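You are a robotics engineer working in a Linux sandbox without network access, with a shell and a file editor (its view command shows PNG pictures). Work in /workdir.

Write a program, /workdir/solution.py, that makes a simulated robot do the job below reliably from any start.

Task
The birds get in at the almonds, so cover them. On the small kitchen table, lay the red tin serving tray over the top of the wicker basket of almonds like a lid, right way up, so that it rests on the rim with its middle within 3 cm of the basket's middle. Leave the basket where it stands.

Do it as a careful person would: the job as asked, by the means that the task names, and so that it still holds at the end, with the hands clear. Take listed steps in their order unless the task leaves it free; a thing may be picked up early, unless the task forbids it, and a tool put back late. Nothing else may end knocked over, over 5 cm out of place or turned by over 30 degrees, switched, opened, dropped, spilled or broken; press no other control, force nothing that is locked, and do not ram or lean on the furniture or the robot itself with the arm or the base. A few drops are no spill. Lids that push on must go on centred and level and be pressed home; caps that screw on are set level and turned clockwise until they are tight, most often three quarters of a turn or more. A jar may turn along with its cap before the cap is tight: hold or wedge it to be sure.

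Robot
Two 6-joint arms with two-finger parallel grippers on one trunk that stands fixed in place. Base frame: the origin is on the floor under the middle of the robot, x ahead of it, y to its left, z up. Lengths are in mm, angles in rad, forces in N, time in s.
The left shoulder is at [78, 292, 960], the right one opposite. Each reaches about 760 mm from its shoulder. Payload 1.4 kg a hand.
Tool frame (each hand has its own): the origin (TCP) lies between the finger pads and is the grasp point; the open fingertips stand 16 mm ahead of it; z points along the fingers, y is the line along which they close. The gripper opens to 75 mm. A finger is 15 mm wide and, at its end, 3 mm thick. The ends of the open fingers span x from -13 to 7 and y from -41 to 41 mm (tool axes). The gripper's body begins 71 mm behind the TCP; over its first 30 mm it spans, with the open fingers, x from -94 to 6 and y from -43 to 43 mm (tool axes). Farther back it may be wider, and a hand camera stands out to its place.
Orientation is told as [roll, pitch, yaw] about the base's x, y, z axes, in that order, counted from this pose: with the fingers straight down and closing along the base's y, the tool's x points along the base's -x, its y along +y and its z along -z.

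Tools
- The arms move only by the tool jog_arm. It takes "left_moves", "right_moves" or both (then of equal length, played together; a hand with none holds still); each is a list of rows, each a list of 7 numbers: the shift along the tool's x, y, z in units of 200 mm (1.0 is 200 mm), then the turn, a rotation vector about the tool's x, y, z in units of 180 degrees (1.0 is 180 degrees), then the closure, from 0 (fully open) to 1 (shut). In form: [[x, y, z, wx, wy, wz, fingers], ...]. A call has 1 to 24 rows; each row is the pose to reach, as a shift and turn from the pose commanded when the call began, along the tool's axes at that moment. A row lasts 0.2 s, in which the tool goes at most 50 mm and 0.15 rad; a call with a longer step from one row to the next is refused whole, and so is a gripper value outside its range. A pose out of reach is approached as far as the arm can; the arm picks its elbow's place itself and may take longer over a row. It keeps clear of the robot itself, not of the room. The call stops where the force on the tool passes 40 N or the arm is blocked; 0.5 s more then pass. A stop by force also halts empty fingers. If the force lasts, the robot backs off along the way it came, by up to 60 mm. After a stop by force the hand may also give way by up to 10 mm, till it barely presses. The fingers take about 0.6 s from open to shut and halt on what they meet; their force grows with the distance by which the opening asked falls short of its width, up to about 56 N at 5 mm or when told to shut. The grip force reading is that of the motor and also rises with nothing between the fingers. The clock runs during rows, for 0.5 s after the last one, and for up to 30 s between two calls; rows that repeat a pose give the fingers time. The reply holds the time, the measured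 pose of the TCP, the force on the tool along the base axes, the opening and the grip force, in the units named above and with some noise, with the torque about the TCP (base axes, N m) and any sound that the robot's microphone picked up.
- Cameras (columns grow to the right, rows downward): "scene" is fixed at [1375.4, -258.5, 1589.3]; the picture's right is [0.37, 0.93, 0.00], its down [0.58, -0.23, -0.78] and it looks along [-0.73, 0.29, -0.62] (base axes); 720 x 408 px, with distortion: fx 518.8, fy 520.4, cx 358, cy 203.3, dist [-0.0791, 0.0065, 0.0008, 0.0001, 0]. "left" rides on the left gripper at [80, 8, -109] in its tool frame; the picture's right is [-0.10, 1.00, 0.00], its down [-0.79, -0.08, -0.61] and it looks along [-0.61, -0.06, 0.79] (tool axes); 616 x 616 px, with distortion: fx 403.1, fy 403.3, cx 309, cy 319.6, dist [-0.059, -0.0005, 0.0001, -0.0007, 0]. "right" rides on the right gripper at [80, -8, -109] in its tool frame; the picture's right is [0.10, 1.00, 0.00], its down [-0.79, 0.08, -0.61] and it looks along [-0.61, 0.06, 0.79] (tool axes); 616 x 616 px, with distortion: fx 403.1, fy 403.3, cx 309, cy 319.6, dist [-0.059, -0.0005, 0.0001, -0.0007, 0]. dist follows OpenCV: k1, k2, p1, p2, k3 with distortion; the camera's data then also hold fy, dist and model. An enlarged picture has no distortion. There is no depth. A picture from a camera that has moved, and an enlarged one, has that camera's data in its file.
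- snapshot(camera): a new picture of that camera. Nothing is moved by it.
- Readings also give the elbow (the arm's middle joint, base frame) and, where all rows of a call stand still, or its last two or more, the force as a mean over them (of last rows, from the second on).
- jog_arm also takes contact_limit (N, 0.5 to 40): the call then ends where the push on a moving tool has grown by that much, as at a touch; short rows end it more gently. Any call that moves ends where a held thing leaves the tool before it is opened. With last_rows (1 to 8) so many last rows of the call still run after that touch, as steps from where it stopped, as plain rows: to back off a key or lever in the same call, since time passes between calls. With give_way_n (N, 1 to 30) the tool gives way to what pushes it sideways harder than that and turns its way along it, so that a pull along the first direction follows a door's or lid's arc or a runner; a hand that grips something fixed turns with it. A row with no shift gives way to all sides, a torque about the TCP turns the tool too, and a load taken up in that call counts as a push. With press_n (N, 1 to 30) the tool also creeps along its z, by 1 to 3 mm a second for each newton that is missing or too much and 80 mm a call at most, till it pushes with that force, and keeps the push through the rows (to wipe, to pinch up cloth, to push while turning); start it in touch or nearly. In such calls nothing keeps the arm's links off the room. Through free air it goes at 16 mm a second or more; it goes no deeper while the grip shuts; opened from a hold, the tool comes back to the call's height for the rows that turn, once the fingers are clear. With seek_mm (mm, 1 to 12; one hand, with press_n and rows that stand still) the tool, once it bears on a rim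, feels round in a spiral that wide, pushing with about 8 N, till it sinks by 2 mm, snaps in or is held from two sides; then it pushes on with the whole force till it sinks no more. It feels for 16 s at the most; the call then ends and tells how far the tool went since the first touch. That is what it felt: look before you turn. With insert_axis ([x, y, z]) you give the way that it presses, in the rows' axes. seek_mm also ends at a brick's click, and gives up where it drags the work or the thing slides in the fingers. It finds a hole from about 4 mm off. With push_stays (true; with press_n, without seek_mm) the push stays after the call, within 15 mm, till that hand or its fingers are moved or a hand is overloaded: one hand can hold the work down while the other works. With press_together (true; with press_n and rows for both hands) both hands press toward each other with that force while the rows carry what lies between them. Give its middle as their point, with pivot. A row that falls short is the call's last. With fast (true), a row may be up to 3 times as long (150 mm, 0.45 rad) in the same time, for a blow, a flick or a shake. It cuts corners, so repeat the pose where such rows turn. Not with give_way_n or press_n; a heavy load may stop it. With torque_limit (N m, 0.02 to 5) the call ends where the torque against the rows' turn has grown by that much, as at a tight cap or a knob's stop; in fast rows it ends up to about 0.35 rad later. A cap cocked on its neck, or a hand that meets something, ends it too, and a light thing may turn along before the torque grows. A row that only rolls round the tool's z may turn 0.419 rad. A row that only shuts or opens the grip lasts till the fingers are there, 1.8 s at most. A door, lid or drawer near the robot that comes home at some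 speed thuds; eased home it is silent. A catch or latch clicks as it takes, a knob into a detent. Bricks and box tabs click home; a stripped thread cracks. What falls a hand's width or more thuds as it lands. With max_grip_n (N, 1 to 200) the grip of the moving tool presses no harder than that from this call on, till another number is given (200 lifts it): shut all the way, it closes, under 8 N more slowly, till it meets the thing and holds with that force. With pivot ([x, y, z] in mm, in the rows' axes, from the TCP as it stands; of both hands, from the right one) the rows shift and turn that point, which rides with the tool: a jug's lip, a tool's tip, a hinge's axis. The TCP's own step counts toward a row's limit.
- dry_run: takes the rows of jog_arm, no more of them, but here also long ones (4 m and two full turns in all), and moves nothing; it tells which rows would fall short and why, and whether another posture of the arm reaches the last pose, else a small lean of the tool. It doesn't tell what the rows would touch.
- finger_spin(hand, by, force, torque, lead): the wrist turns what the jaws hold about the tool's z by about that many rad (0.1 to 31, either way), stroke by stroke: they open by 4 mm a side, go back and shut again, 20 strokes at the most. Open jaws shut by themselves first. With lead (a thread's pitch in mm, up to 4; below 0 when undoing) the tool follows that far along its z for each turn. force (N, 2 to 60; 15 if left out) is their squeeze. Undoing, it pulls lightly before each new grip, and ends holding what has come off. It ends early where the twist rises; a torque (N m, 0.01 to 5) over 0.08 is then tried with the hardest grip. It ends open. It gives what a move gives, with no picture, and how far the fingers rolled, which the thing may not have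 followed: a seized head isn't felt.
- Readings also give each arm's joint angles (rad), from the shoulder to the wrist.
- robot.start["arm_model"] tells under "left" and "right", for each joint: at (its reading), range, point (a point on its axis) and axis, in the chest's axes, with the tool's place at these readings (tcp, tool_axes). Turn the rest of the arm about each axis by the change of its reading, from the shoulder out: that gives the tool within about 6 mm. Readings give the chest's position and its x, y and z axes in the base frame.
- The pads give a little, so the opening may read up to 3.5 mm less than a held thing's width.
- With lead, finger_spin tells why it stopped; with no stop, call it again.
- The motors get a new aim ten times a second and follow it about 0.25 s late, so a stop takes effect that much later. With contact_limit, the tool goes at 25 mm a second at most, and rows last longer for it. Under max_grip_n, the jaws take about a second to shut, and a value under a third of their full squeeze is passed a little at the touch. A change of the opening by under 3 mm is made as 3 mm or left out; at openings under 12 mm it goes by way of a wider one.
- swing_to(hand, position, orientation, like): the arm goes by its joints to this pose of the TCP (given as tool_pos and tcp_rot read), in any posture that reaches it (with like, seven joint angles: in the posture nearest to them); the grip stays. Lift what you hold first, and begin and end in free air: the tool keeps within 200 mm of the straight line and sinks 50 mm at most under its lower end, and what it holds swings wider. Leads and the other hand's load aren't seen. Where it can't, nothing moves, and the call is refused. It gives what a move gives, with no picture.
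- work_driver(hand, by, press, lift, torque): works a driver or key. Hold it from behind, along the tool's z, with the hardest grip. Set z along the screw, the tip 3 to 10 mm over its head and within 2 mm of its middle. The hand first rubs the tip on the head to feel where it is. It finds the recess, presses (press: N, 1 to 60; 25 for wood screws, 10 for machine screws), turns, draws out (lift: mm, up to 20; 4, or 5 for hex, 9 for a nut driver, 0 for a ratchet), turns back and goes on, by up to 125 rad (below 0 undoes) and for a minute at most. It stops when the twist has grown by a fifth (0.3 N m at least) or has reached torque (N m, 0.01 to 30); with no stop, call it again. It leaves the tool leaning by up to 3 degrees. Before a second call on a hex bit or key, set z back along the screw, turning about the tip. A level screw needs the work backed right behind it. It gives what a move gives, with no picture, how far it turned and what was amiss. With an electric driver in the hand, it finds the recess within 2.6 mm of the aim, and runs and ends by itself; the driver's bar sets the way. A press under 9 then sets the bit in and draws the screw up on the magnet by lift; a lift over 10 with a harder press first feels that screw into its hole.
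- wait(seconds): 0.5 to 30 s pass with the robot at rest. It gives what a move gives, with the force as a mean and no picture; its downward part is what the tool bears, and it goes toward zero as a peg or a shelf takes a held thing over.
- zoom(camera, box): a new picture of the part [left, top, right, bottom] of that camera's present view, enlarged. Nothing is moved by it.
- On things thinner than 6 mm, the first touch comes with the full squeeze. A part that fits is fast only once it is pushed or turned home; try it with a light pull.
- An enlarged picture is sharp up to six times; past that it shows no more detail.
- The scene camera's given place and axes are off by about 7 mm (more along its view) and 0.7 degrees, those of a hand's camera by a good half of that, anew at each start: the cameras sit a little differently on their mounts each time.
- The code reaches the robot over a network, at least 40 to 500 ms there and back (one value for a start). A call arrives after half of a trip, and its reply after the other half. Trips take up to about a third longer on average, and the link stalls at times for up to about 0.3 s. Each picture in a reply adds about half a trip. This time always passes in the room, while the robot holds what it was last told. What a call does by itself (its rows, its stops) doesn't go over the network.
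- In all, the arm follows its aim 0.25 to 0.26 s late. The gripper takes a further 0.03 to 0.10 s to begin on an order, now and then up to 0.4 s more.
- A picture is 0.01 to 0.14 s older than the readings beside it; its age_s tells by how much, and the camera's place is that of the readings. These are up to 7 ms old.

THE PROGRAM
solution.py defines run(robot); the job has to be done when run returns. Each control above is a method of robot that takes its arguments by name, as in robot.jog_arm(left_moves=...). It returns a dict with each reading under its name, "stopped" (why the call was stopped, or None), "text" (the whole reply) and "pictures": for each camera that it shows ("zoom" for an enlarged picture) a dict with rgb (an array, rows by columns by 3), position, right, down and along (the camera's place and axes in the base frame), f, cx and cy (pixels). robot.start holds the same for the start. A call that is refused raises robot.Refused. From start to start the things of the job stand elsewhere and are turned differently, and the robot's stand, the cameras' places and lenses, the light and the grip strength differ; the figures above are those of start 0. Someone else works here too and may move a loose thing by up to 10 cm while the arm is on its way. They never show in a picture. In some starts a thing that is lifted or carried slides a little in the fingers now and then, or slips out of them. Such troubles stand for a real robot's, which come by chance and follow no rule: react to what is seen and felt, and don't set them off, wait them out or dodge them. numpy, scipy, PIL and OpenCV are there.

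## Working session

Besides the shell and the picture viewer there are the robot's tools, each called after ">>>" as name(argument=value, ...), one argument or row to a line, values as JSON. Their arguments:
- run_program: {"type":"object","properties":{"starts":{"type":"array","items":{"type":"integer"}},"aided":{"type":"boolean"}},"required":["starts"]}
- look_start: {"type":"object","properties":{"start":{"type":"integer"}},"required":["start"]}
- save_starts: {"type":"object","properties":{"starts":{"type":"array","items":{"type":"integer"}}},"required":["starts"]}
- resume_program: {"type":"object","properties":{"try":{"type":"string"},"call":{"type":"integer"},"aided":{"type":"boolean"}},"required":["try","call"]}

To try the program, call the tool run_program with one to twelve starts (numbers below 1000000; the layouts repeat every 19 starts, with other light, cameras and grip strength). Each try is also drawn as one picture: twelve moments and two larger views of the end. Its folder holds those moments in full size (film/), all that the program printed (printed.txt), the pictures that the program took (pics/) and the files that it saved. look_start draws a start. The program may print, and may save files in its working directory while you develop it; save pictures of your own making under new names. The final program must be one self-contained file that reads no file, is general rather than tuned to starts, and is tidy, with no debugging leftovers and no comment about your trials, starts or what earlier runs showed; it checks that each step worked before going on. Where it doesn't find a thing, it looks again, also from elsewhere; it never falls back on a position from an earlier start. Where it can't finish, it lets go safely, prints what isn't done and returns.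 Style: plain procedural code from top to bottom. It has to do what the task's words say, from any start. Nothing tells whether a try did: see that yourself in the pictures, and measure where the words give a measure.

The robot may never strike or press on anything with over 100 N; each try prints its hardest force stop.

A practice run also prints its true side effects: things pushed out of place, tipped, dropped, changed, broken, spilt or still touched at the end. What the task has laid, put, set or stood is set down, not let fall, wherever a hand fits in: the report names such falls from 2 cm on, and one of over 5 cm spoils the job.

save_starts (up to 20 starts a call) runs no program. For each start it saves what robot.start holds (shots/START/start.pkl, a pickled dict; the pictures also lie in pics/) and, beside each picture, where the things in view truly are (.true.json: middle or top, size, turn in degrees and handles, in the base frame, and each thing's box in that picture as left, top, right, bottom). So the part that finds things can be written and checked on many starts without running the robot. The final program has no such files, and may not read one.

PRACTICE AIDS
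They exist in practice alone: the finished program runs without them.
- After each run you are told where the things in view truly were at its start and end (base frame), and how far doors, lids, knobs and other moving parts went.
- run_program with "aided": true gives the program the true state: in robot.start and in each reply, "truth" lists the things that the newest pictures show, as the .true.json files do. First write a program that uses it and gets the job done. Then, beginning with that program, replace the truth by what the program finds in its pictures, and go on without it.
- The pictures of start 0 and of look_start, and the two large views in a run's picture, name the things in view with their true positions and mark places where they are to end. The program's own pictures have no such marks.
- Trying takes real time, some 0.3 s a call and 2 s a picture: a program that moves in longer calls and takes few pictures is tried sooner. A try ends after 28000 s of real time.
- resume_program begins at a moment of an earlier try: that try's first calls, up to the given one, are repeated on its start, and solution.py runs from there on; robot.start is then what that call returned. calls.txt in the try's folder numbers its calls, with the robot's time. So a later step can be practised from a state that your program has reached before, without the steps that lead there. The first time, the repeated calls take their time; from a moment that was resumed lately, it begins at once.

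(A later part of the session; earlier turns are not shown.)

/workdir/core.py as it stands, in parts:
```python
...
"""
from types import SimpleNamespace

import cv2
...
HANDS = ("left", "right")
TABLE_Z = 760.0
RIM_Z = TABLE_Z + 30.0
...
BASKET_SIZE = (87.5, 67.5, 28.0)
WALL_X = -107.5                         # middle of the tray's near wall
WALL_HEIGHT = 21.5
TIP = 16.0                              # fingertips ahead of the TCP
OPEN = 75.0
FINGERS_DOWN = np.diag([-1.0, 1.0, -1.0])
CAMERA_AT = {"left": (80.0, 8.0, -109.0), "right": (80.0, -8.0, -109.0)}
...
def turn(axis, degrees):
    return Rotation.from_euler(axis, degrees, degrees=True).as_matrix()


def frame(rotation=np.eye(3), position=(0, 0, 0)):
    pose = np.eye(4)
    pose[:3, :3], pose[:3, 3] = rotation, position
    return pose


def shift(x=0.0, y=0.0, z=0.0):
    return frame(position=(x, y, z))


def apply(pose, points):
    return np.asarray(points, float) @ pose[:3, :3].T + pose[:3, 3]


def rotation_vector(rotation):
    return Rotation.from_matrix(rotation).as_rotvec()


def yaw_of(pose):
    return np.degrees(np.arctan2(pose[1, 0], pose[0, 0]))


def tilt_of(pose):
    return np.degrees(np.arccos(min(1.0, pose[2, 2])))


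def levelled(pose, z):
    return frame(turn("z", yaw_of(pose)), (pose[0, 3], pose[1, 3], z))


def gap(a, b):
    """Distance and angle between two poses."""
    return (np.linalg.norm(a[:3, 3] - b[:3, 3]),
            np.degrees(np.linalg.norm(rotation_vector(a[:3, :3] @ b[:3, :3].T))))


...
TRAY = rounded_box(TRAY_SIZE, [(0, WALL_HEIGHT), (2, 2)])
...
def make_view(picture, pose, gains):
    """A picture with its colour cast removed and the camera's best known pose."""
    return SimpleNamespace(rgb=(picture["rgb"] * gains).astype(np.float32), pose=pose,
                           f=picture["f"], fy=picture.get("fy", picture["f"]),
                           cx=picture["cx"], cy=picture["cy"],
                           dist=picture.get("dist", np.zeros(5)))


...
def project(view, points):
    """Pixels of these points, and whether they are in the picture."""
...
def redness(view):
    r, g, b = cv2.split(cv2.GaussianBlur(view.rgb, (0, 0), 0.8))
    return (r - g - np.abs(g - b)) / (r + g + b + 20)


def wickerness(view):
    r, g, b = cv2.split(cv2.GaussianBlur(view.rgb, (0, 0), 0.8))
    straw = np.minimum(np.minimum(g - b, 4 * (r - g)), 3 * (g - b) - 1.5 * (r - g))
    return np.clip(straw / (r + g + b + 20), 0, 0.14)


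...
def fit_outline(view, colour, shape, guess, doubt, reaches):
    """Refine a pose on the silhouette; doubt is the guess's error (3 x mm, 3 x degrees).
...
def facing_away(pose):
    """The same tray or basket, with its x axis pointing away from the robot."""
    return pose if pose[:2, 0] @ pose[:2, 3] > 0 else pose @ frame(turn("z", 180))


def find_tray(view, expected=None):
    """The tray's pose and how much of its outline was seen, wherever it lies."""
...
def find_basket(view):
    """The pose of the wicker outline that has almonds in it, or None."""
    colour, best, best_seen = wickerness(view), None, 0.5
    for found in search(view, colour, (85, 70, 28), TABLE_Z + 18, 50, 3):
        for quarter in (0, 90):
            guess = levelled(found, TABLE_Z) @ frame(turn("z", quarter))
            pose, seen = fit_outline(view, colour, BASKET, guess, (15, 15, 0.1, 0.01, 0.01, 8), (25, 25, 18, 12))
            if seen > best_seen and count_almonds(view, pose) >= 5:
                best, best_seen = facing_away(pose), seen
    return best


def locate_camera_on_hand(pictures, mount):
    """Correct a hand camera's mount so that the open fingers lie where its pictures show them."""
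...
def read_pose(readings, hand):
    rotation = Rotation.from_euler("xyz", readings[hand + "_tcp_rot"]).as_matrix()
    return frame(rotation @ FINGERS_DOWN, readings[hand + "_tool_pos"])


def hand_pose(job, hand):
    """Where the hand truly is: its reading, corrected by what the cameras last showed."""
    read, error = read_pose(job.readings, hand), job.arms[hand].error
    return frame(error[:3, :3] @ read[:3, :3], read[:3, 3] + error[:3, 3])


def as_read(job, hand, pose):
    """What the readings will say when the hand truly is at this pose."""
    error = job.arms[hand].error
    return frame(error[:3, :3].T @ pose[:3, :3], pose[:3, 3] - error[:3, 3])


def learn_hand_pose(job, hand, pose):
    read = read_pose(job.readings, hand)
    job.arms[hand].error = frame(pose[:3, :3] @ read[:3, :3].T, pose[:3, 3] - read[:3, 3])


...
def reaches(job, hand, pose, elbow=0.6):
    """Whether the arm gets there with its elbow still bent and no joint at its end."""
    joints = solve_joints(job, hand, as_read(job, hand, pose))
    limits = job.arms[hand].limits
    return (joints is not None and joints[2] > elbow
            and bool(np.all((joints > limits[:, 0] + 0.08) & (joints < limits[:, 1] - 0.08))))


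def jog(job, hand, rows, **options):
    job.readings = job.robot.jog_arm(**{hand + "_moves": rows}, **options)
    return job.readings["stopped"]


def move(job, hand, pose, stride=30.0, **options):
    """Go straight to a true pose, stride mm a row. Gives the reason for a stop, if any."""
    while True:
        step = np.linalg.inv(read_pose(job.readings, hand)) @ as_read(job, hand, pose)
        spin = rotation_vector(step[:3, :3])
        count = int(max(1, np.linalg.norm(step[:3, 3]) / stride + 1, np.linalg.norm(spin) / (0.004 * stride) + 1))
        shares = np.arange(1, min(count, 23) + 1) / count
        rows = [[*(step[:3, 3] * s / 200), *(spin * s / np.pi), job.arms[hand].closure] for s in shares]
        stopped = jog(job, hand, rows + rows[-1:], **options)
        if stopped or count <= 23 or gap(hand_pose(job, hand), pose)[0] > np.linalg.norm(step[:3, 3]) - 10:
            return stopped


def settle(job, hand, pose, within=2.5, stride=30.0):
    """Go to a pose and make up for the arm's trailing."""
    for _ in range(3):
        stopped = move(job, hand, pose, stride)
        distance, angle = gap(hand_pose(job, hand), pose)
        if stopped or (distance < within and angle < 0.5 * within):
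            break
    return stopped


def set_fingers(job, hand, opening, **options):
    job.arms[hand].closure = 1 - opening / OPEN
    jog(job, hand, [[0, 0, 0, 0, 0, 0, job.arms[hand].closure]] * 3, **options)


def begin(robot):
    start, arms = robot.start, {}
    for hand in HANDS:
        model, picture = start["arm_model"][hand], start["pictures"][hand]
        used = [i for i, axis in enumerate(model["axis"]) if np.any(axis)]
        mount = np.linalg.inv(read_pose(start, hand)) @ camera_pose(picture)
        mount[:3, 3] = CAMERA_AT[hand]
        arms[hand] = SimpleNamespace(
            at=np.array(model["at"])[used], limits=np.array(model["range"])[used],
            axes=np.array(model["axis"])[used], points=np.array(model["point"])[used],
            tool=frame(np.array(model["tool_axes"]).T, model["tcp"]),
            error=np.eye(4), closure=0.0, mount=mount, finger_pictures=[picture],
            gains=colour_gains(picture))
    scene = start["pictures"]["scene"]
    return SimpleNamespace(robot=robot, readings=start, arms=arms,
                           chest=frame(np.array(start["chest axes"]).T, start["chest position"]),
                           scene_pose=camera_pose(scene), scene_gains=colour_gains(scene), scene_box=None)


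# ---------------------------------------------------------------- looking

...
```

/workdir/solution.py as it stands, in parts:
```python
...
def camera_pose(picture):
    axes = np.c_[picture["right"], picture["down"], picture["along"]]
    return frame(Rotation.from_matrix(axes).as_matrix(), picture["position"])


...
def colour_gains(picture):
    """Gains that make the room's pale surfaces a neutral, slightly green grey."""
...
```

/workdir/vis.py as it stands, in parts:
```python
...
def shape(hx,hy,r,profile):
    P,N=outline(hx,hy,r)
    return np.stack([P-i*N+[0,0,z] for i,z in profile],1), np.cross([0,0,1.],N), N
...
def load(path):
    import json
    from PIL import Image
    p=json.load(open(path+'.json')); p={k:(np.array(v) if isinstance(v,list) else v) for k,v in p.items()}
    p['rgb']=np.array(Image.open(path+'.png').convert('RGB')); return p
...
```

```bash
cd /workdir && python - <<'EOF'
s=open('core.py').read()
a=s.index('def move(job'); b=s.index('def settle(')
s=s[:a]+'''def move(job, hand, pose, stride=30.0):
    """Ease straight to a true pose, stride mm a row. Gives the reason for a stop, if any."""
    step = np.linalg.inv(read_pose(job.readings, hand)) @ as_read(job, hand, pose)
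    spin = rotation_vector(step[:3, :3])
    length = max(np.linalg.norm(step[:3, 3]), 330 * np.linalg.norm(spin), 1.0)
    count = int(min(length / stride + 3, 23))
    shares = np.sin(np.arange(1, count + 1) / count * np.pi / 2) ** 2 * min(1.0, 30 * count / length)
    rows = [[*(step[:3, 3] * s / 200), *(spin * s / np.pi), job.arms[hand].closure] for s in shares]
    return jog(job, hand, rows + rows[-1:])


'''+s[b:]
a=s.index('# ---------------------------------------------------------------- looking')
s=s[:a]
s=s.replace('''    """The pose of the wicker outline that has almonds in it, or None."""
    colour, best, best_seen = wickerness(view), None, 0.5''','''    """The pose of the wicker outline that has almonds in it and how much of it was seen."""
    colour, best, best_seen = wickerness(view), None, 0.0''').replace('''                best, best_seen = facing_away(pose), seen
    return best
''','''                best, best_seen = facing_away(pose), seen
    return best, best_seen
''').replace("scene_box=None)","scene_box=None,\n                           tray=None, basket=None, basket_seen=0.0, heading=None)")
s=s.replace('''def set_fingers(job, hand, opening, **options):
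    job.arms[hand].closure = 1 - opening / OPEN
    jog(job, hand, [[0, 0, 0, 0, 0, 0, job.arms[hand].closure]] * 3, **options)''','''def set_fingers(job, hand, opening):
    job.arms[hand].closure = 1 - opening / OPEN
    jog(job, hand, [[0, 0, 0, 0, 0, 0, job.arms[hand].closure]] * 3)''')
s=s.replace('''def jog(job, hand, rows, **options):
    job.readings = job.robot.jog_arm(**{hand + "_moves": rows}, **options)''','''def jog(job, hand, rows):
    job.readings = job.robot.jog_arm(**{hand + "_moves": rows})''')
s=s.replace('''from types import SimpleNamespace
''','''from itertools import product
from types import SimpleNamespace
''')
s=s.replace('''WALL_X = -107.5 ''','''CARRY_Z = RIM_Z + 18.0
WALL_X = -107.5 ''').replace('''FINGERS_DOWN = np''','''AJAR = 30.0
MOST_OFF_CENTRE = 100
PARKED_AT = {"left": (250.0, 420.0, 1020.0), "right": (220.0, -160.0, 1000.0)}
FINGERS_DOWN = np''')
open('lib.py','w').write(s)
EOF
cat > task.py <<'EOF'
# ---------------------------------------------------------------- looking

def scene_view(job):
    if job.scene_box is None:
        picture = job.robot.snapshot(camera="scene")["pictures"]["scene"]
    else:
        picture = job.robot.zoom(camera="scene", box=job.scene_box)["pictures"]["zoom"]
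    return make_view(picture, job.scene_pose, job.scene_gains)


def hand_view(job, hand):
    arm = job.arms[hand]
    picture = job.robot.snapshot(camera=hand)["pictures"][hand]
    if arm.closure == 0 and len(arm.finger_pictures) < 3:
        arm.finger_pictures.append(picture)
        arm.mount = locate_camera_on_hand(arm.finger_pictures, arm.mount)
    return make_view(picture, hand_pose(job, hand) @ arm.mount, arm.gains)


def note_basket(job, view):
    """Take the basket's pose from this view if it shows it better, or shows it elsewhere."""
    basket, seen = find_basket(view)
    if seen > 0.5 and (seen > job.basket_seen or gap(basket, job.basket)[0] > 20):
        job.basket, job.basket_seen = basket, seen
    if basket is not None: print('  basket', desc(basket), round(seen, 2), job.basket is basket)  # dev


def note_tray(job, view, expected):
    """Take the tray's pose from this view. Tells whether it was found."""
    seen = 0.0
    if expected is not None:
        tray, seen = fit_outline(view, redness(view), TRAY, expected, (10, 10, 10, 4, 4, 3), (30, 20, 12, 8, 5, 3, 2))
    if seen < 0.6:
        tray, seen = find_tray(view, expected)
    print('  tray', desc(tray), round(seen, 2))  # dev
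    if seen > 0.4:
        job.tray = tray
    return seen > 0.4


def first_look(job):
    """Find both things, zoom in on them and level the scene camera by the tray on the table."""
    view = scene_view(job)
    note_basket(job, view)
    if not note_tray(job, view, job.tray) or job.basket is None:
        return False
    corners = list(product((-200, 200), (-220, 220), (0, 70)))
    pixels = project(view, np.vstack([apply(levelled(thing, TABLE_Z), corners) for thing in (job.tray, job.basket)]))[0]
    pixels = np.clip(pixels, 0, view.rgb.shape[1::-1])
    job.scene_box = [int(edge) for edge in (*pixels.min(0), *pixels.max(0))]
    view = scene_view(job)
    tray = fit_outline(view, redness(view), TRAY, levelled(job.tray, TABLE_Z), (15, 15, 6, 1, 1, 3),
                       (20, 12, 8, 5, 3, 2))[0]
    job.tray, job.heading = levelled(tray, TABLE_Z), yaw_of(tray)
    job.scene_pose = view.pose = job.tray @ np.linalg.inv(tray) @ job.scene_pose
    print('  calibrated', desc(tray), job.scene_box)  # dev
    job.basket_seen = 0.0
    note_basket(job, view)
    return True


def look(job):
    if job.scene_box is None:
        return first_look(job)
    view = scene_view(job)
    note_basket(job, view)
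    return note_tray(job, view, job.tray)


def survey(job):
    if look(job):
        return True
    for hand in HANDS:
        park(job, hand)
    return look(job)


def sight_tray(job, hand, doubt, reaches_mm):
    """Learn where the hand truly is from where its camera sees the tray."""
    view = hand_view(job, hand)
    apparent, seen = fit_outline(view, redness(view), TRAY, job.tray, doubt, reaches_mm)
    if seen > 0.15:
        learn_hand_pose(job, hand, job.tray @ np.linalg.inv(apparent) @ hand_pose(job, hand))
    print('  sight', desc(apparent), round(seen, 2), 'err', desc(job.arms[hand].error))  # dev
    return seen


# ---------------------------------------------------------------- planning

def grip_on_wall(along, lean_along, lean_out=0.0):
    """The hand's pose, in the tray's frame, with the near wall between its fingers."""
    rotation = turn("y", -lean_out) @ turn("x", -lean_along) @ turn("z", -90) @ FINGERS_DOWN
    height = max(4.0, 2 + AJAR / 2 * np.sin(np.radians(lean_out))) + 5.5 * abs(np.sin(np.radians(lean_along)))
    return frame(rotation, (WALL_X, along, height)) @ shift(z=-TIP)


def tipped(pose, degrees):
    """This pose of the tray with its far side raised."""
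    return pose @ shift(x=WALL_X) @ frame(turn("y", -degrees)) @ shift(x=-WALL_X)


def on_basket(job):
    return frame(turn("z", job.heading), (*job.basket[:2, 3], RIM_Z))


def choose_grip(job, hands, goal):
    """The most central and upright grip with which one of these hands gets the tray to the goal."""
    options = product(hands, range(0, MOST_OFF_CENTRE + 1, 10), (0, 13, 26), (0, 6, 12, 18, 24))
    for hand, along, lean_along, lean_out in sorted(options, key=lambda o: o[1] + 0.3 * o[2] + 3 * o[3]):
        side = np.sign(apply(np.linalg.inv(job.tray) @ job.chest, job.arms[hand].points[0])[1])
        grip, held = grip_on_wall(side * along, side * lean_along, lean_out), grip_on_wall(side * along, side * lean_along)
        lifted = levelled(job.tray, CARRY_Z) if lean_out == 0 else tipped(shift(z=15) @ job.tray, lean_out)
        if (reaches(job, hand, job.tray @ grip) and reaches(job, hand, lifted @ held, 0.5)
                and reaches(job, hand, levelled(goal, CARRY_Z) @ held, 0.5)):
            print('  plan', hand, along, lean_along, lean_out)  # dev
            return SimpleNamespace(hand=hand, grip=grip, along=side * along, lean_along=side * lean_along,
                                   lean_out=lean_out)
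    return None


def viewpoint(job, plan):
    """A reachable pose above the grip from which the hand's camera looks across the tray."""
    side = np.sign(plan.lean_along)
    for extra in np.arange(0, 1.01, 0.1):
        grip = grip_on_wall(0, plan.lean_along * (0.4 + 0.6 * extra), plan.lean_out * (1 + extra) + 8 * extra)
        above = shift(WALL_X + 20 - 40 * extra, plan.along + 60 + 50 * side * extra, 120) @ frame(turn("z", 25))
        pose = levelled(job.tray, job.tray[2, 3]) @ above @ shift(x=-WALL_X) @ grip
        if reaches(job, plan.hand, pose, 0.5):
            break
    print('  view extra', extra)  # dev
    return pose


# ---------------------------------------------------------------- handling

def holding(job, hand):
    return job.arms[hand].closure == 1 and 1.0 < job.readings[hand + "_opening"] < 9.0


def park(job, hand):
    parked = frame(FINGERS_DOWN, PARKED_AT[hand])
    if gap(read_pose(job.readings, hand), parked)[0] > 30:
        job.arms[hand].closure = 0.0
        move(job, hand, parked)


def tray_has_moved(job):
    before = job.tray
    return not look(job) or gap(before, job.tray)[0] > 8


def take_hold(job, plan, goal):
    """Pinch the tray's near wall. Gives the grip that was used, or None."""
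    hand, arm = plan.hand, job.arms[plan.hand]
    arm.closure = 0.0
    if move(job, hand, viewpoint(job, plan)) or tray_has_moved(job):
        return None
    if sight_tray(job, hand, (30, 30, 25, 6, 6, 6), (45, 35, 25, 15, 8, 5, 3, 2)) < 0.3:
        return None
    plan = choose_grip(job, [hand], goal)
    if plan is None:
        return None
    grip = job.tray @ plan.grip
    arm.closure = 1 - AJAR / OPEN
    if move(job, hand, grip @ shift(z=-45), 15) or tray_has_moved(job):
        return None
    sight_tray(job, hand, (5, 5, 2, 0.7, 0.7, 1.5), (15, 12, 8, 5, 3, 2))
    if move(job, hand, grip @ shift(z=-24), 6):
        return None
    for _ in range(3):
        stopped = move(job, hand, grip, 6)
        short = -apply(np.linalg.inv(grip), hand_pose(job, hand)[:3, 3])[2]
        print('  tip', apply(np.linalg.inv(job.tray) @ hand_pose(job, hand), [0, 0, TIP]))  # dev
        if stopped or short < 2:
            break
    if stopped or short > 6:
        return None
    set_fingers(job, hand, 0)
    if not holding(job, hand):
        return None
    note_tray(job, scene_view(job), tipped(job.tray, plan.lean_out))
    return plan


def steer(job, hand, pose):
    """Move the held tray to this pose and see where it got to. Tells whether it is still held."""
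    held = np.linalg.inv(hand_pose(job, hand)) @ job.tray
    print('  steer', desc(pose))  # dev
    stopped = move(job, hand, pose @ np.linalg.inv(held), 8)
    job.tray = hand_pose(job, hand) @ held
    seen = note_tray(job, scene_view(job), job.tray)
    print('  in hand', desc(np.linalg.inv(job.tray) @ hand_pose(job, hand) @ shift(z=TIP) @ frame(FINGERS_DOWN @ turn('z', 90))))  # dev
    return holding(job, hand) and seen and not stopped


def lowest_point(pose):
    return apply(pose, TRAY[0][:, 1])[:, 2].min()


def carry(job, plan):
    """Lift the tray over the rim's height and bring it above the basket's middle."""
    hand, goal = plan.hand, on_basket(job)
    for _ in range(20):
        x, y, _ = apply(np.linalg.inv(goal), job.tray[:3, 3])
        if np.hypot(x, y) < 8:
            return True
        way = np.zeros(2)
        if lowest_point(job.tray) > RIM_Z + 6:
            way = np.array([-x, 0.0] if x > 20 else [-x, -y])
        way *= min(1.0, 70 / max(np.linalg.norm(way), 1.0))
        if not steer(job, hand, goal @ shift(x + way[0], y + way[1], CARRY_Z - RIM_Z)):
            return False
    return False


def set_down(job, hand, goal):
    for _ in range(4):
        if not steer(job, hand, shift(z=-2) @ goal) or job.tray[2, 3] < goal[2, 3] + 2.5:
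            break


def let_go(job, hand):
    """Open the fingers and draw them out upward."""
    if job.arms[hand].closure == 1:
        set_fingers(job, hand, AJAR)
    if hand_pose(job, hand)[2, 3] < RIM_Z + 70:
        move(job, hand, hand_pose(job, hand) @ shift(z=-70), 10)


def covers_basket(job, within):
    return (np.linalg.norm(job.tray[:2, 3] - job.basket[:2, 3]) < within
            and abs(job.tray[2, 3] - RIM_Z) < 8 and tilt_of(job.tray) < 3)


def run(robot):
    job = begin(robot)
    job.robot = Spy(robot)  # dev
    for _ in range(ATTEMPTS):
        if not survey(job) or covers_basket(job, 15):
            break
        plan = choose_grip(job, HANDS, on_basket(job))
        if plan is None:
            break
        hand = plan.hand
        park(job, "left" if hand == "right" else "right")
        plan = take_hold(job, plan, on_basket(job))
        if plan and carry(job, plan):
            set_down(job, hand, on_basket(job))
        let_go(job, hand)
    print('covered', covers_basket(job, 25), np.linalg.norm(job.tray[:2, 3] - job.basket[:2, 3]))
EOF
cat > spy.py <<'EOF'


# ======== dev only
import io as _io, builtins as _b
_log=open('log.txt','w')
def print(*a,loud=False):
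    _b.print(*a,file=_log,flush=True)
    if loud or not str(a[0]).startswith(' '): _b.print(*a)
np.set_printoptions(precision=1,suppress=True,linewidth=220)
def desc(T):
    L=levelled(T,0)[:3,:3].T@T[:3,:3]; e=Rotation.from_matrix(L).as_euler('xyz',degrees=True)
    return '[%.0f %.0f %.1f | r%.1f p%.1f y%.1f]'%(*T[:3,3],e[0],e[1],yaw_of(T))
class Spy:
    def __init__(s,r): s.r=r; s.start=r.start; s.Refused=r.Refused; s.n=0; s.tr=None; s.truth(r.start)
    def truth(s,r):
        t=r.get('truth')
        if not t: return
        if isinstance(t,dict): t=t.get('things',t)
        for x in t:
            k=x['name'][:3]
            if k in('tin','alm','yel'):
                v=(x['centre'],x['yaw'],x['tilt'],x['foot_top_z'])
                if s.__dict__.get(k)!=v: print('      TRUE',k,*v); s.__dict__[k]=v
    def __getattr__(s,name):
        f=getattr(s.r,name)
        def g(**kw):
            r=f(**kw); s.n+=1
            if name=='jog_arm':
                for h in HANDS:
                    if h+'_moves' in kw:
                        ex=[l[-170:] for l in r['text'].split('\n') if not l.startswith(('t:','left_','right_','chest')) and 'joints allow' not in l]
                        print('   #%d t%.0f'%(s.n,r['t']),h[0],len(kw[h+'_moves']),np.round(r[h+'_tool_pos']).astype(int),np.degrees(r[h+'_tcp_rot']),'F',np.round(r[h+'_contact_force']).astype(int),'o',r[h+'_opening'],r[h+'_grasp_force'],'q',(np.array(r[h+'_joint angles'])[[3,4,6]]*57.3).astype(int),ex or '')
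            s.truth(r); return r
        return g
EOF
sed -i 's/^OPEN = 75.0/ATTEMPTS = 4\nOPEN = 75.0/' lib.py
cat > build.sh <<'EOF'
#!/bin/bash
cd /workdir
if [ "$1" = final ]; then cat lib.py task.py | grep -v '# dev$' > solution.py; else cat lib.py task.py spy.py > solution.py; fi
python -c "import ast;ast.parse(open('solution.py').read())"
EOF
chmod +x build.sh; ./build.sh
cat > t11.py <<'EOF'
from solution import *
import pickle,json,time,builtins,solution
solution.print=lambda *a:None
for i in range(19):
    s=pickle.load(open(f'shots/{i}/start.pkl','rb')); job=begin(SimpleNamespace(start=s)); th=json.load(open(f'shots/{i}/pics/000_scene.true.json'))['things']
    job.tray=facing_away(frame(turn('z',th[0]['yaw']-90),(*th[0]['centre'][:2],760))); job.basket=frame(turn('z',th[1]['yaw']),(*th[1]['centre'][:2],760)); job.heading=yaw_of(job.tray)
    t0=time.time(); out=[]
    for h in HANDS:
        p=choose_grip(job,[h],on_basket(job))
        out.append(p and (p.hand,int(p.along),int(p.lean_along),p.lean_out,reaches(job,h,viewpoint(job,p),0.5)))
    builtins.print(i,th[0]['centre'][:2],th[1]['centre'][:2],out,round(time.time()-t0,1))
EOF
python t11.py
```

```text
0 [700.0, 21.0] [502.0, 205.0] [('left', 80, 26, 0, True), None] 1.7
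1 [434.0, -474.0] [450.0, -210.0] [None, ('right', 0, 0, 0, True)] 1.2
2 [608.0, -31.0] [431.0, 205.0] [('left', 30, 26, 0, True), ('right', 0, 0, 6, True)] 0.2
3 [614.0, -47.0] [431.0, 205.0] [('left', 50, 26, 0, True), ('right', 0, 0, 6, True)] 0.3
4 [605.0, -65.0] [431.0, 205.0] [('left', 50, 26, 0, True), ('right', 0, 0, 0, True)] 0.3
5 [684.0, 12.0] [467.0, 240.0] [('left', 70, 26, 0, True), None] 1.5
6 [682.0, 109.0] [502.0, 276.0] [('left', 20, 26, 0, True), None] 1.0
7 [650.0, -28.0] [467.0, 240.0] [('left', 70, 26, 0, True), None] 1.5
8 [660.0, 57.0] [467.0, 240.0] [('left', 30, 26, 0, True), None] 1.2
9 [669.0, 7.0] [431.0, 205.0] [('left', 60, 26, 0, True), ('right', 10, 0, 18, True)] 0.5
10 [613.0, 13.0] [467.0, 240.0] [('left', 10, 26, 0, True), None] 1.2
11 [642.0, 39.0] [502.0, 276.0] [('left', 20, 26, 0, True), None] 1.2
12 [682.0, 32.0] [502.0, 205.0] [('left', 60, 26, 0, True), None] 1.4
13 [598.0, -51.0] [431.0, 205.0] [('left', 40, 26, 0, True), ('right', 0, 0, 0, True)] 0.2
14 [614.0, 34.0] [431.0, 205.0] [('left', 0, 26, 0, True), ('right', 0, 0, 12, True)] 0.1
15 [641.0, 32.0] [467.0, 240.0] [('left', 20, 26, 0, True), None] 1.1
16 [712.0, 70.0] [537.0, 240.0] [('left', 70, 26, 0, True), None] 1.3
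17 [619.0, 30.0] [467.0, 240.0] [('left', 10, 26, 0, True), None] 1.1
18 [624.0, 50.0] [502.0, 276.0] [('left', 0, 26, 0, True), None] 1.1
```

>>> run_program(
  starts=[0,5,16],
  aided=true,
)

```text
start 0: the program ran to its end; ended at 63 s after 46 calls; force stops 0; side effects: none; picture: runs/009_start0/film.png
truly, at the start (base frame, mm): tin serving tray middle [700.0, 21.0, 771.0], turned 135.0 degrees; almond basket middle [502.0, 205.0, 775.0], turned 45.0 degrees; unshelled almond middle [442.0, 196.0, 775.0], turned 45.0 degrees; unshelled almond middle [470.0, 170.0, 775.0], turned 43.0 degrees; unshelled almond middle [479.0, 231.0, 775.0], turned 49.0 degrees; unshelled almond middle [493.0, 148.0, 775.0], turned 49.0 degrees; unshelled almond middle [501.0, 206.0, 775.0], turned 35.0 degrees; unshelled almond middle [511.0, 266.0, 775.0], turned 37.0 degrees; unshelled almond middle [528.0, 182.0, 775.0], turned 49.0 degrees; unshelled almond middle [534.0, 239.0, 775.0], turned 37.0 degrees; unshelled almond middle [560.0, 213.0, 775.0], turned 54.0 degrees
truly, at the end (base frame, mm): tin serving tray middle [507.0, 205.0, 801.0], turned 135.0 degrees; almond basket middle [502.0, 205.0, 775.0], turned 45.0 degrees; yellow purse middle [682.0, 329.0, 868.0], turned 100.0 degrees
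covered True 5.119434210119645

start 5: the program ran to its end; ended at 72 s after 40 calls; force stops 0; side effects: none; picture: runs/009_start5/film.png
truly, at the start (base frame, mm): tin serving tray middle [684.0, 12.0, 771.0], turned 135.0 degrees; almond basket middle [467.0, 240.0, 775.0], turned 45.0 degrees; unshelled almond middle [406.0, 232.0, 775.0], turned 45.0 degrees; unshelled almond middle [434.0, 205.0, 775.0], turned 43.0 degrees; unshelled almond middle [444.0, 266.0, 775.0], turned 49.0 degrees; unshelled almond middle [458.0, 183.0, 775.0], turned 49.0 degrees; unshelled almond middle [466.0, 241.0, 775.0], turned 35.0 degrees; unshelled almond middle [492.0, 217.0, 775.0], turned 49.0 degrees; unshelled almond middle [475.0, 301.0, 775.0], turned 37.0 degrees; unshelled almond middle [499.0, 274.0, 775.0], turned 37.0 degrees; unshelled almond middle [524.0, 248.0, 775.0], turned 54.0 degrees; yellow purse middle [647.0, 364.0, 868.0], turned 100.0 degrees
truly, at the end (base frame, mm): tin serving tray middle [477.0, 239.0, 801.0], turned 135.0 degrees; almond basket middle [468.0, 240.0, 775.0], turned 45.0 degrees; yellow purse middle [647.0, 364.0, 868.0], turned 100.0 degrees; fridge door middle [254.0, -508.0, 727.0], turned to 0.0 degrees (shut 0.0, open 105.0)
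truly, parts that move: fridge door turns from 0 (shut) to 105 (open) degrees: 0 at the start, 0 to 0 on the way, 0 at the end
covered True 10.180496062917335

start 16: the program ran to its end; ended at 54 s after 34 calls; force stops 0; side effects: none; picture: runs/009_start16/film.png
truly, at the start (base frame, mm): tin serving tray middle [712.0, 70.0, 771.0], turned 135.0 degrees; almond basket middle [537.0, 240.0, 775.0], turned 45.0 degrees; unshelled almond middle [477.0, 232.0, 775.0], turned 45.0 degrees; unshelled almond middle [505.0, 205.0, 775.0], turned 43.0 degrees; unshelled almond middle [514.0, 266.0, 775.0], turned 49.0 degrees; unshelled almond middle [529.0, 183.0, 775.0], turned 49.0 degrees; unshelled almond middle [537.0, 241.0, 775.0], turned 35.0 degrees; unshelled almond middle [546.0, 301.0, 775.0], turned 37.0 degrees; unshelled almond middle [563.0, 217.0, 775.0], turned 49.0 degrees; unshelled almond middle [570.0, 274.0, 775.0], turned 37.0 degrees; unshelled almond middle [595.0, 248.0, 775.0], turned 54.0 degrees
truly, at the end (base frame, mm): tin serving tray middle [541.0, 240.0, 801.0], turned 135.0 degrees; almond basket middle [529.0, 247.0, 775.0], turned 46.0 degrees; yellow purse middle [718.0, 364.0, 868.0], turned 100.0 degrees
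covered True 2.7321377207812434
```

```bash
cd /workdir && cut -c1-150 runs/009_start16/log.txt; echo; grep -E "TRUE|plan|steer|in hand|tip|sight" runs/009_start0/log.txt | cut -c1-150
```

```text
      TRUE tin [712.0, 70.0, 771.0] 135.0 0 [760.0, 782.0]
      TRUE alm [537.0, 240.0, 775.0] 45.0 0 [760.0, 790.0]
  basket [532 238 760.0 | r-0.0 p-0.0 y43.4] 0.95 True
  tray [708 64 765.8 | r4.4 p0.3 y44.3] 0.84
  calibrated [709 64 762.2 | r0.5 p0.3 y44.3] [215, 98, 500, 408]
  basket [536 237 760.0 | r-0.0 p-0.0 y43.9] 0.97 True
  plan left 70 26 0
   #3 t5 r 8 [ 222 -156 1000] [ 0.3  0.1 -0.2] F [1 2 1] o 75.1 0.1 q [104  79  34] 
  view extra 0.30000000000000004
   #4 t9 l 13 [532  98 906] [  2.2 -15.6 -20.9] F [-2  1  1] o 75.1 0.2 q [33 72  2] 
      TRUE yel [718.0, 364.0, 868.0] 100.0 0 [760.0, 976.0]
  basket [536 237 760.0 | r-0.0 p0.0 y43.5] 0.85 False
  tray [708 64 763.3 | r3.7 p0.2 y44.3] 0.86
  sight [714 55 764.3 | r-0.3 p-0.8 y40.9] 0.74 err [1 -7 10.9 | r2.3 p3.3 y3.5]
  plan left 60 26 0
   #7 t14 l 15 [571  59 818] [  1.  -25.4 -49.2] F [-7  4  0] o 30.0 0.0 q [ 46  46 -22] 
  basket [536 237 760.0 | r-0.0 p0.0 y44.1] 0.97 False
  tray [708 64 763.5 | r3.7 p0.4 y44.4] 0.86
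  sight [716 58 768.0 | r2.6 p-0.5 y45.3] 0.46 err [-6 2 9.9 | r2.6 p4.7 y2.6]
   #10 t18 l 8 [587  40 802] [  2.  -27.8 -50. ] F [-8  4  1] o 30.0 0.1 q [ 39  45 -22] 
   #11 t20 l 8 [593  33 784] [  1.9 -28.1 -48.9] F [-7  4  2] o 30.0 0.3 q [ 34  45 -20] 
  tip [-107.3   58.3   11.7]
   #12 t22 l 5 [593  33 784] [  2.  -28.2 -49. ] F [-5  3  3] o 30.0 0.0 q [ 34  45 -20] 
  tip [-106.9   58.    11.4]
   #13 t24 l 4 [594  33 784] [  2.3 -27.6 -49.1] F [-3  4  5] o 30.0 0.0 q [ 32  46 -20] 
  tip [-106.7   57.5   10.9]
   #14 t25 l 3 [597  32 784] [  2.7 -28.3 -49.3] F [ 4 -2  6] o 2.6 59.0 q [ 32  45 -21] 
      TRUE tin [715.0, 71.0, 771.0] 135.0 0 [760.0, 782.0]
  tray [711 65 764.3 | r3.6 p0.6 y44.4] 0.82
  steer [711 65 808.0 | r0.0 p0.0 y44.3]
   #16 t28 l 8 [587  36 786] [  2.1 -28.7 -49.4] F [ 7 -3 -2] o 2.6 59.3 q [ 43  40 -21] 
      TRUE tin [704.0, 74.0, 771.0] 135.0 0 [760.0, 782.0]
  tray [700 68 763.6 | r2.8 p0.6 y44.4] 0.83
  in hand [-107 56 14.0 | r-26.4 p-0.7 y-0.3]
  steer [700 68 808.0 | r0.0 p0.0 y44.3]
   #18 t31 l 9 [568  43 811] [ -0.4 -27.6 -48.1] F [15 -7 -4] o 2.6 58.4 q [ 50  42 -20] 
      TRUE tin [683.0, 78.0, 789.0] 135.0 3 [769.0, 808.0]
      TRUE alm [532.0, 245.0, 775.0] 45.0 0 [760.0, 790.0]
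  tray [679 71 779.2 | r1.7 p4.3 y44.3] 0.89
  in hand [-105 57 17.8 | r-24.2 p-2.1 y0.2]
  steer [679 71 808.0 | r0.0 p0.0 y44.3]
   #20 t33 l 7 [563  42 828] [  3.4 -28.4 -49.5] F [ 7 -3 -3] o 2.6 59.2 q [ 56  38 -20] 
      TRUE tin [679.0, 81.0, 813.0] 135.0 0 [802.0, 825.0]
      TRUE alm [529.0, 247.0, 775.0] 46.0 0 [760.0, 790.0]
  tray [676 76 802.9 | r0.3 p1.0 y44.7] 0.9
  in hand [-107 55 18.4 | r-23.7 p-2.2 y-0.3]
  steer [630 129 808.0 | r0.0 p0.0 y44.3]
   #22 t37 l 12 [512  94 829] [  4.6 -28.9 -50. ] F [ 5 -3 -3] o 2.6 59.1 q [ 88  24 -22] 
      TRUE tin [628.0, 129.0, 818.0] 135.0 1 [803.0, 834.0]
  tray [625 126 807.3 | r-0.8 p0.1 y44.6] 0.81
  in hand [-105 55 18.0 | r-23.1 p-2.3 y-0.2]
  steer [581 180 808.0 | r0.0 p0.0 y44.3]
   #24 t40 l 12 [470 148 829] [  4.5 -28.7 -49.9] F [ 4 -1 -4] o 2.6 58.6 q [106  17 -27] 
      TRUE tin [586.0, 184.0, 819.0] 135.0 1 [803.0, 834.0]
  tray [583 181 807.6 | r-1.2 p-0.2 y44.7] 0.88
  in hand [-106 55 18.1 | r-22.5 p-1.9 y-0.3]
  steer [538 234 808.0 | r0.0 p0.0 y44.3]
   #26 t44 l 12 [426 201 830] [  4.2 -27.8 -50.1] F [ 4 -1 -3] o 2.6 58.6 q [120  15 -33] 
      TRUE tin [542.0, 235.0, 820.0] 135.0 1 [807.0, 832.0]
  tray [540 233 808.6 | r-0.2 p0.3 y44.4] 0.87
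  in hand [-107 56 16.5 | r-22.5 p-2.2 y-0.3]
  steer [536 237 788.0 | r0.0 p0.0 y44.3]
   #28 t46 l 6 [426 203 818] [  5.  -28.6 -50.3] F [ 2 -2 -2] o 2.6 58.9 q [123  11 -33] 
      TRUE tin [542.0, 238.0, 809.0] 135.0 2 [793.0, 826.0]
  tray [540 236 798.1 | r-1.4 p-0.5 y44.6] 0.9
  in hand [-106 56 17.0 | r-22.2 p-2.0 y-0.3]
  steer [536 237 788.0 | r0.0 p0.0 y44.3]
   #30 t49 l 5 [423 205 812] [  4.8 -27.8 -50.7] F [-2  0  0] o 2.6 58.9 q [123  10 -33] 
      TRUE tin [539.0, 239.0, 803.0] 135.0 1 [789.0, 817.0]
  tray [537 236 792.1 | r-0.6 p-0.4 y44.2] 0.88
  in hand [-107 56 16.4 | r-22.2 p-1.9 y-0.4]
   #32 t51 l 3 [437 204 818] [  7.8 -29.7 -52.7] F [-2  0  1] o 29.6 0.1 q [123   8 -34] 
      TRUE tin [541.0, 240.0, 801.0] 135.0 0 [790.0, 812.0]
   #33 t53 l 10 [414 222 877] [  8.3 -29.2 -52.8] F [ 0 -1 -2] o 29.6 0.1 q [122  21 -36] 
  tray [538 237 789.3 | r-0.4 p0.7 y43.9] 0.99
covered True 2.7321377207812434

      TRUE tin [700.0, 21.0, 771.0] 135.0 0 [760.0, 782.0]
      TRUE alm [502.0, 205.0, 775.0] 45.0 0 [760.0, 790.0]
  plan left 70 26 0
      TRUE yel [682.0, 329.0, 868.0] 100.0 0 [760.0, 976.0]
  sight [696 18 754.5 | r-0.5 p2.5 y46.0] 0.86 err [-11 4 2.2 | r2.1 p-1.2 y-1.0]
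  plan left 80 26 0
  sight [697 19 757.7 | r0.4 p0.6 y45.8] 0.5 err [-20 11 2.6 | r2.1 p-1.7 y-1.7]
  tip [-105.7   80.6   10.1]
  tip [-106.4   79.4   10.1]
  tip [-106.4   79.4    9.7]
      TRUE tin [703.0, 22.0, 771.0] 135.0 0 [760.0, 782.0]
  steer [691 25 808.0 | r0.0 p0.0 y45.0]
      TRUE tin [693.0, 27.0, 775.0] 135.0 1 [760.0, 790.0]
  in hand [-110 77 6.8 | r-26.9 p0.2 y-0.6]
  steer [682 31 808.0 | r0.0 p0.0 y45.0]
      TRUE tin [679.0, 33.0, 788.0] 136.0 5 [760.0, 815.0]
  in hand [-109 81 15.4 | r-27.1 p-1.2 y-0.9]
  steer [669 35 808.0 | r0.0 p0.0 y45.0]
      TRUE tin [671.0, 38.0, 808.0] 136.0 2 [789.0, 827.0]
  in hand [-110 79 16.5 | r-27.2 p-2.0 y-1.1]
  steer [660 41 808.0 | r0.0 p0.0 y45.0]
      TRUE tin [669.0, 40.0, 816.0] 135.0 1 [803.0, 829.0]
  in hand [-110 78 16.8 | r-27.4 p-1.9 y-1.0]
  steer [608 92 808.0 | r0.0 p0.0 y45.0]
      TRUE tin [617.0, 83.0, 819.0] 134.0 1 [806.0, 832.0]
  in hand [-108 77 15.0 | r-27.9 p-1.6 y-0.6]
  steer [558 138 808.0 | r0.0 p0.0 y45.0]
      TRUE tin [569.0, 135.0, 811.0] 135.0 3 [790.0, 832.0]
  in hand [-108 77 15.8 | r-31.7 p-2.1 y-1.0]
  steer [557 139 808.0 | r0.0 p0.0 y45.0]
      TRUE tin [567.0, 138.0, 817.0] 135.0 1 [804.0, 830.0]
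  in hand [-108 76 16.7 | r-31.8 p-2.2 y-1.0]
  steer [507 192 808.0 | r0.0 p0.0 y45.0]
      TRUE tin [519.0, 189.0, 811.0] 135.0 4 [788.0, 834.0]
      TRUE tin [519.0, 189.0, 811.0] 135.0 4 [788.0, 835.0]
  in hand [-109 77 14.4 | r-36.6 p-1.8 y-1.2]
  steer [508 193 808.0 | r0.0 p0.0 y45.0]
      TRUE tin [518.0, 191.0, 814.0] 135.0 0 [802.0, 826.0]
  in hand [-109 76 16.1 | r-36.7 p-2.0 y-1.6]
  steer [491 208 808.0 | r0.0 p0.0 y45.0]
      TRUE tin [505.0, 204.0, 819.0] 135.0 1 [806.0, 832.0]
  in hand [-109 75 15.9 | r-36.9 p-1.9 y-1.6]
  steer [491 208 788.0 | r0.0 p0.0 y45.0]
      TRUE tin [506.0, 206.0, 805.0] 135.0 1 [792.0, 818.0]
  in hand [-110 75 15.6 | r-36.9 p-1.7 y-1.8]
  steer [491 208 788.0 | r0.0 p0.0 y45.0]
      TRUE tin [507.0, 205.0, 803.0] 135.0 1 [788.0, 817.0]
  in hand [-110 75 15.6 | r-36.9 p-1.5 y-1.8]
  steer [491 208 788.0 | r0.0 p0.0 y45.0]
      TRUE tin [507.0, 205.0, 803.0] 135.0 1 [788.0, 818.0]
  in hand [-110 76 15.2 | r-36.9 p-1.3 y-1.8]
  steer [491 208 788.0 | r0.0 p0.0 y45.0]
  in hand [-109 76 15.6 | r-37.0 p-1.1 y-1.7]
      TRUE tin [507.0, 205.0, 801.0] 135.0 0 [790.0, 812.0]
```

```bash
cd /workdir && grep -E "#" runs/009_start0/log.txt | cut -c1-110 | sed -n 6,20p; grep -E "TRUE|plan|in hand|tip|sight|#2" runs/009_start5/log.txt | cut -c1-120; ls runs/009_start16/pics | grep png | tr '\n' ' '
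```

```text
   #12 t21 l 4 [572  -1 782] [ -3.1 -26.3 -41.8] F [ 3 -2  3] o 29.8 0.2 q [ 24  52 -11] 
   #13 t22 l 4 [572  -1 781] [ -3.1 -26.3 -41.8] F [1 0 6] o 29.8 0.0 q [ 24  52 -11] 
   #14 t24 l 3 [573  -3 781] [ -3.2 -26.7 -42.4] F [-5  2  3] o 2.8 55.6 q [ 21  53 -12] 
   #16 t26 l 9 [566   2 791] [ -3.8 -24.7 -42.3] F [ 1 -1 -5] o 2.8 56.0 q [ 14  60 -12] ['left hand out of re
   #18 t29 l 8 [552   7 817] [ -4.9 -23.6 -41.4] F [ 6 -4 -3] o 2.5 55.6 q [ 29  56 -11] 
   #20 t31 l 7 [542  11 832] [ -3.1 -26.1 -42.4] F [ 7 -4 -3] o 2.5 56.0 q [ 48  46 -11] 
   #22 t33 l 5 [540  14 836] [ -1.5 -27.2 -43.4] F [ 8 -4 -4] o 2.5 56.3 q [ 54  42 -12] 
   #24 t37 l 12 [489  61 834] [  0.  -27.8 -44.8] F [ 5 -4 -4] o 2.5 56.1 q [ 86  27 -15] 
   #26 t40 l 12 [442 110 832] [ -1.1 -28.7 -43.4] F [ 4 -3 -3] o 2.5 56.0 q [108  17 -16] 
   #28 t42 l 6 [439 113 834] [ -1.2 -31.7 -43.5] F [ 3 -1 -3] o 2.5 56.1 q [112  13 -17] 
   #30 t46 l 12 [391 164 833] [ -0.6 -32.4 -44.1] F [ 4 -1 -3] o 2.5 55.7 q [129   8 -22] 
   #32 t48 l 7 [389 166 831] [ -1.1 -36.7 -43.8] F [ 3 -2 -4] o 2.5 56.2 q [134   1 -22] 
   #34 t50 l 6 [376 179 835] [ -1.  -37.5 -44.2] F [ 3 -1 -4] o 2.5 55.7 q [138   1 -24] 
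   #36 t53 l 6 [376 180 820] [ -0.7 -37.6 -44.5] F [0 0 0] o 2.5 55.5 q [140  -2 -24] 
   #38 t55 l 4 [377 180 816] [ -0.5 -38.  -44.7] F [-1  0  0] o 2.5 56.0 q [140  -4 -24] 
      TRUE tin [684.0, 12.0, 771.0] 135.0 0 [760.0, 782.0]
      TRUE alm [467.0, 240.0, 775.0] 45.0 0 [760.0, 790.0]
      TRUE yel [647.0, 364.0, 868.0] 100.0 0 [760.0, 976.0]
  plan left 60 26 0
  sight [688 0 769.7 | r-1.9 p-1.1 y44.3] 0.8 err [-14 14 -1.1 | r0.8 p2.3 y0.2]
  plan left 70 26 0
  sight [672 14 759.9 | r-0.8 p0.1 y45.6] 0.52 err [-15 17 1.1 | r1.6 p3.0 y-0.9]
  tip [-108.3   70.2   13. ]
  tip [-107.5   68.2   12.6]
  tip [-104.9   66.4   12.5]
      TRUE tin [685.0, 12.0, 771.0] 135.0 0 [760.0, 782.0]
      TRUE tin [673.0, 19.0, 780.0] 135.0 3 [758.0, 802.0]
  in hand [-107 65 13.6 | r-26.6 p-0.3 y-0.5]
      TRUE tin [658.0, 27.0, 785.0] 136.0 5 [759.0, 811.0]
  in hand [-107 65 13.3 | r-27.0 p-0.9 y-0.6]
   #20 t38 l 7 [527  -8 833] [  1.2 -29.9 -45.5] F [ 7 -3 -4] o 2.6 59.8 q [ 62  34 -11] 
      TRUE tin [652.0, 29.0, 813.0] 135.0 1 [800.0, 826.0]
  in hand [-108 64 13.0 | r-27.4 p-1.1 y-0.5]
   #22 t42 l 12 [480  43 832] [  2.7 -30.9 -46.5] F [ 4 -2 -4] o 2.6 59.4 q [ 92  19 -13] 
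      TRUE tin [604.0, 76.0, 816.0] 135.0 1 [801.0, 831.0]
  in hand [-105 66 13.0 | r-26.8 p-1.2 y-0.4]
   #24 t46 l 12 [434  95 834] [  2.4 -30.5 -46. ] F [ 5 -3 -5] o 2.6 60.1 q [111  13 -15] 
      TRUE tin [558.0, 128.0, 819.0] 135.0 1 [805.0, 833.0]
  in hand [-105 67 11.9 | r-26.5 p-1.4 y-0.3]
   #26 t50 l 12 [391 149 832] [  2.6 -29.8 -45.9] F [ 4 -2 -3] o 2.6 59.6 q [127  10 -19] 
      TRUE tin [514.0, 181.0, 817.0] 135.0 1 [805.0, 830.0]
  in hand [-105 68 10.8 | r-26.0 p-1.8 y-0.4]
   #28 t55 l 12 [348 201 829] [  2.8 -29.6 -45.9] F [ 2 -1 -4] o 2.6 60.1 q [140   8 -26] 
      TRUE tin [471.0, 233.0, 815.0] 136.0 1 [802.0, 828.0]
  in hand [-105 68 10.9 | r-26.1 p-1.5 y-0.3]
      TRUE tin [470.0, 237.0, 804.0] 135.0 1 [789.0, 820.0]
  in hand [-105 69 11.1 | r-26.4 p-1.4 y-0.3]
      TRUE tin [470.0, 237.0, 803.0] 135.0 1 [788.0, 819.0]
  in hand [-105 69 10.3 | r-26.3 p-1.4 y-0.3]
      TRUE tin [470.0, 237.0, 804.0] 135.0 2 [787.0, 820.0]
      TRUE tin [471.0, 237.0, 804.0] 135.0 2 [787.0, 820.0]
  in hand [-105 69 10.5 | r-26.3 p-1.2 y-0.3]
  in hand [-105 69 10.3 | r-26.3 p-1.2 y-0.2]
      TRUE tin [477.0, 239.0, 801.0] 135.0 0 [790.0, 812.0]
      TRUE alm [468.0, 240.0, 775.0] 45.0 0 [760.0, 790.0]
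000_left.png 000_right.png 000_scene.png 001_scene.png 002_zoom.png 006_zoom.png 007_left.png 010_zoom.png 011_left.png 018_zoom.png 021_zoom.png 024_zoom.png 026_zoom.png 029_zoom.png 031_zoom.png 034_zoom.png 036_zoom.png 038_zoom.png 042_zoom.png 
```

```bash
cd /workdir && cat > ov.py <<'EOF'
from solution import *
import json,sys
def load(path):
    j=json.load(open(path+'.json')); j['rgb']=cv2.imread(path+'.png')[...,::-1].copy(); return j
def draw(view,img,pose,shape,col):
    uv,ins=project(view,apply(pose,shape[0][:,0]))
    for p in uv[ins]: cv2.circle(img,(int(p[0]*16),int(p[1]*16)),12,col,-1,cv2.LINE_AA,4)
EOF
cat runs/009_start16/pics/006_zoom.json | head -c 600; python - <<'EOF'
import os; os.chdir('/workdir')
from ov import *
p=load('runs/009_start16/pics/006_zoom'); v=make_view(p,camera_pose(p),colour_gains(load('runs/009_start16/pics/000_scene')))
T,seen=find_tray(v); print(desc(T),seen,loud=True); img=p['rgb'].copy(); draw(v,img,T,TRAY,(0,255,0))
L,s2=fit_outline(v,redness(v),TRAY,levelled(T,760),(15,15,6,.5,.5,3),(20,12,8,5,3,2)); print(desc(L),s2,loud=True); 
red=np.clip(redness(v)*700,0,255).astype(np.uint8); red=cv2.cvtColor(red,cv2.COLOR_GRAY2RGB); draw(v,red,L,TRAY,(255,0,0)); draw(v,red,T,TRAY,(0,255,0))
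cv2.imwrite('m.png',np.hstack([p['rgb'],red])[...,::-1])
EOF
```

```text
{"position": [988.5, -121.2, 1518.2], "right": [0.4957, 0.8685, 0.0], "down": [0.6971, -0.3978, -0.5965], "along": [-0.5181, 0.2957, -0.8026], "f": 540.2, "cx": 360.6, "cy": 138.5, "age_s": 0.099}[708 64 765.5 | r4.2 p0.5 y44.3] 0.865
[709 63 763.3 | r0.3 p0.1 y44.4] 0.89
```

View /workdir/m.png

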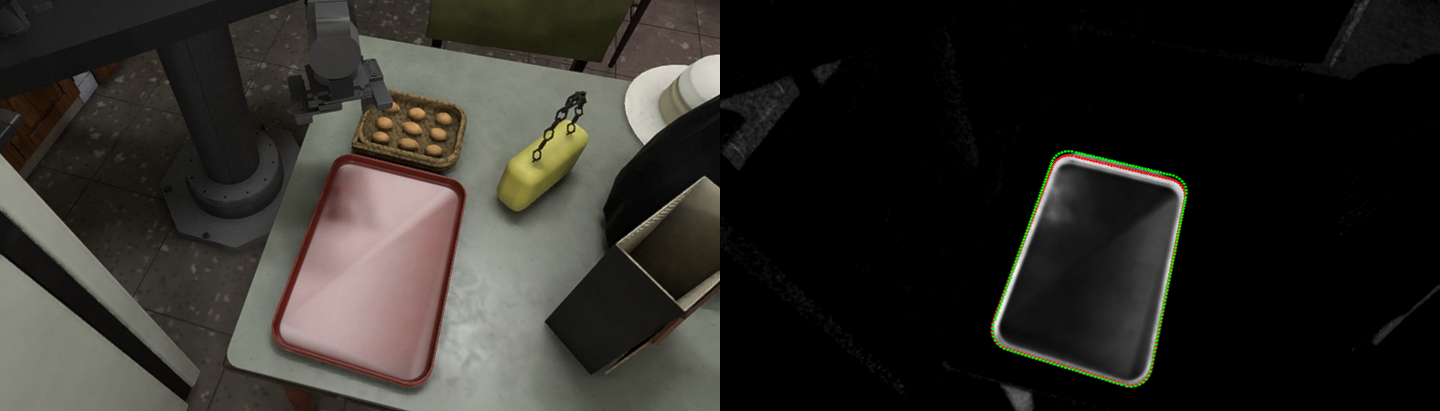

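```bash
cd /workdir && python - <<'EOF'
from ov import *
p=load('runs/009_start16/pics/006_zoom'); v=make_view(p,camera_pose(p),colour_gains(load('runs/009_start16/pics/000_scene')))
T,seen=find_tray(v); L,s2=fit_outline(v,redness(v),TRAY,levelled(T,760),(15,15,6,.5,.5,3),(20,12,8,5,3,2))
red=cv2.cvtColor(np.clip(redness(v)*600,0,255).astype(np.uint8),cv2.COLOR_GRAY2RGB)
out=[]
for (x0,y0) in((320,140),(340,330)):
  row=[]
  for im in(np.clip(p['rgb']*1.6,0,255).astype(np.uint8),red):
    S=5; im=cv2.resize(im[y0:y0+70,x0:x0+150],None,fx=S,fy=S,interpolation=cv2.INTER_NEAREST)
    for P,c in((T,(0,255,0)),(L,(0,120,255))):
        for r in (0,1):
            for q in project(v,apply(P,TRAY[0][:,r]))[0]: cv2.circle(im,(int((q[0]-x0+.5)*S),int((q[1]-y0+.5)*S)),2-r,c,-1)
    row.append(im)
  out.append(np.hstack(row))
cv2.imwrite('m.png',np.vstack(out)[...,::-1])
print(p['rgb'][152:178,410],loud=True)
EOF
```

```text
[[127 109  77]
 [136 115  80]
 [108  88  56]
 [ 86  70  42]
 [ 67  53  29]
 [ 67  53  31]
 [ 82  68  45]
 [ 91  77  55]
 [ 65  53  35]
 [ 23  15   3]
 [ 18  12   4]
 [ 24  18  13]
 [ 22  17  12]
 [ 12   6   2]
 [ 14   2   0]
 [ 56  30  27]
 [106  67  60]
 [ 97  49  41]
 [ 77  27  20]
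 [ 77  27  19]
 [ 74  24  18]
 [ 69  21  15]
 [ 76  31  25]
 [ 96  52  47]
 [ 92  50  45]
 [ 88  49  46]]
```

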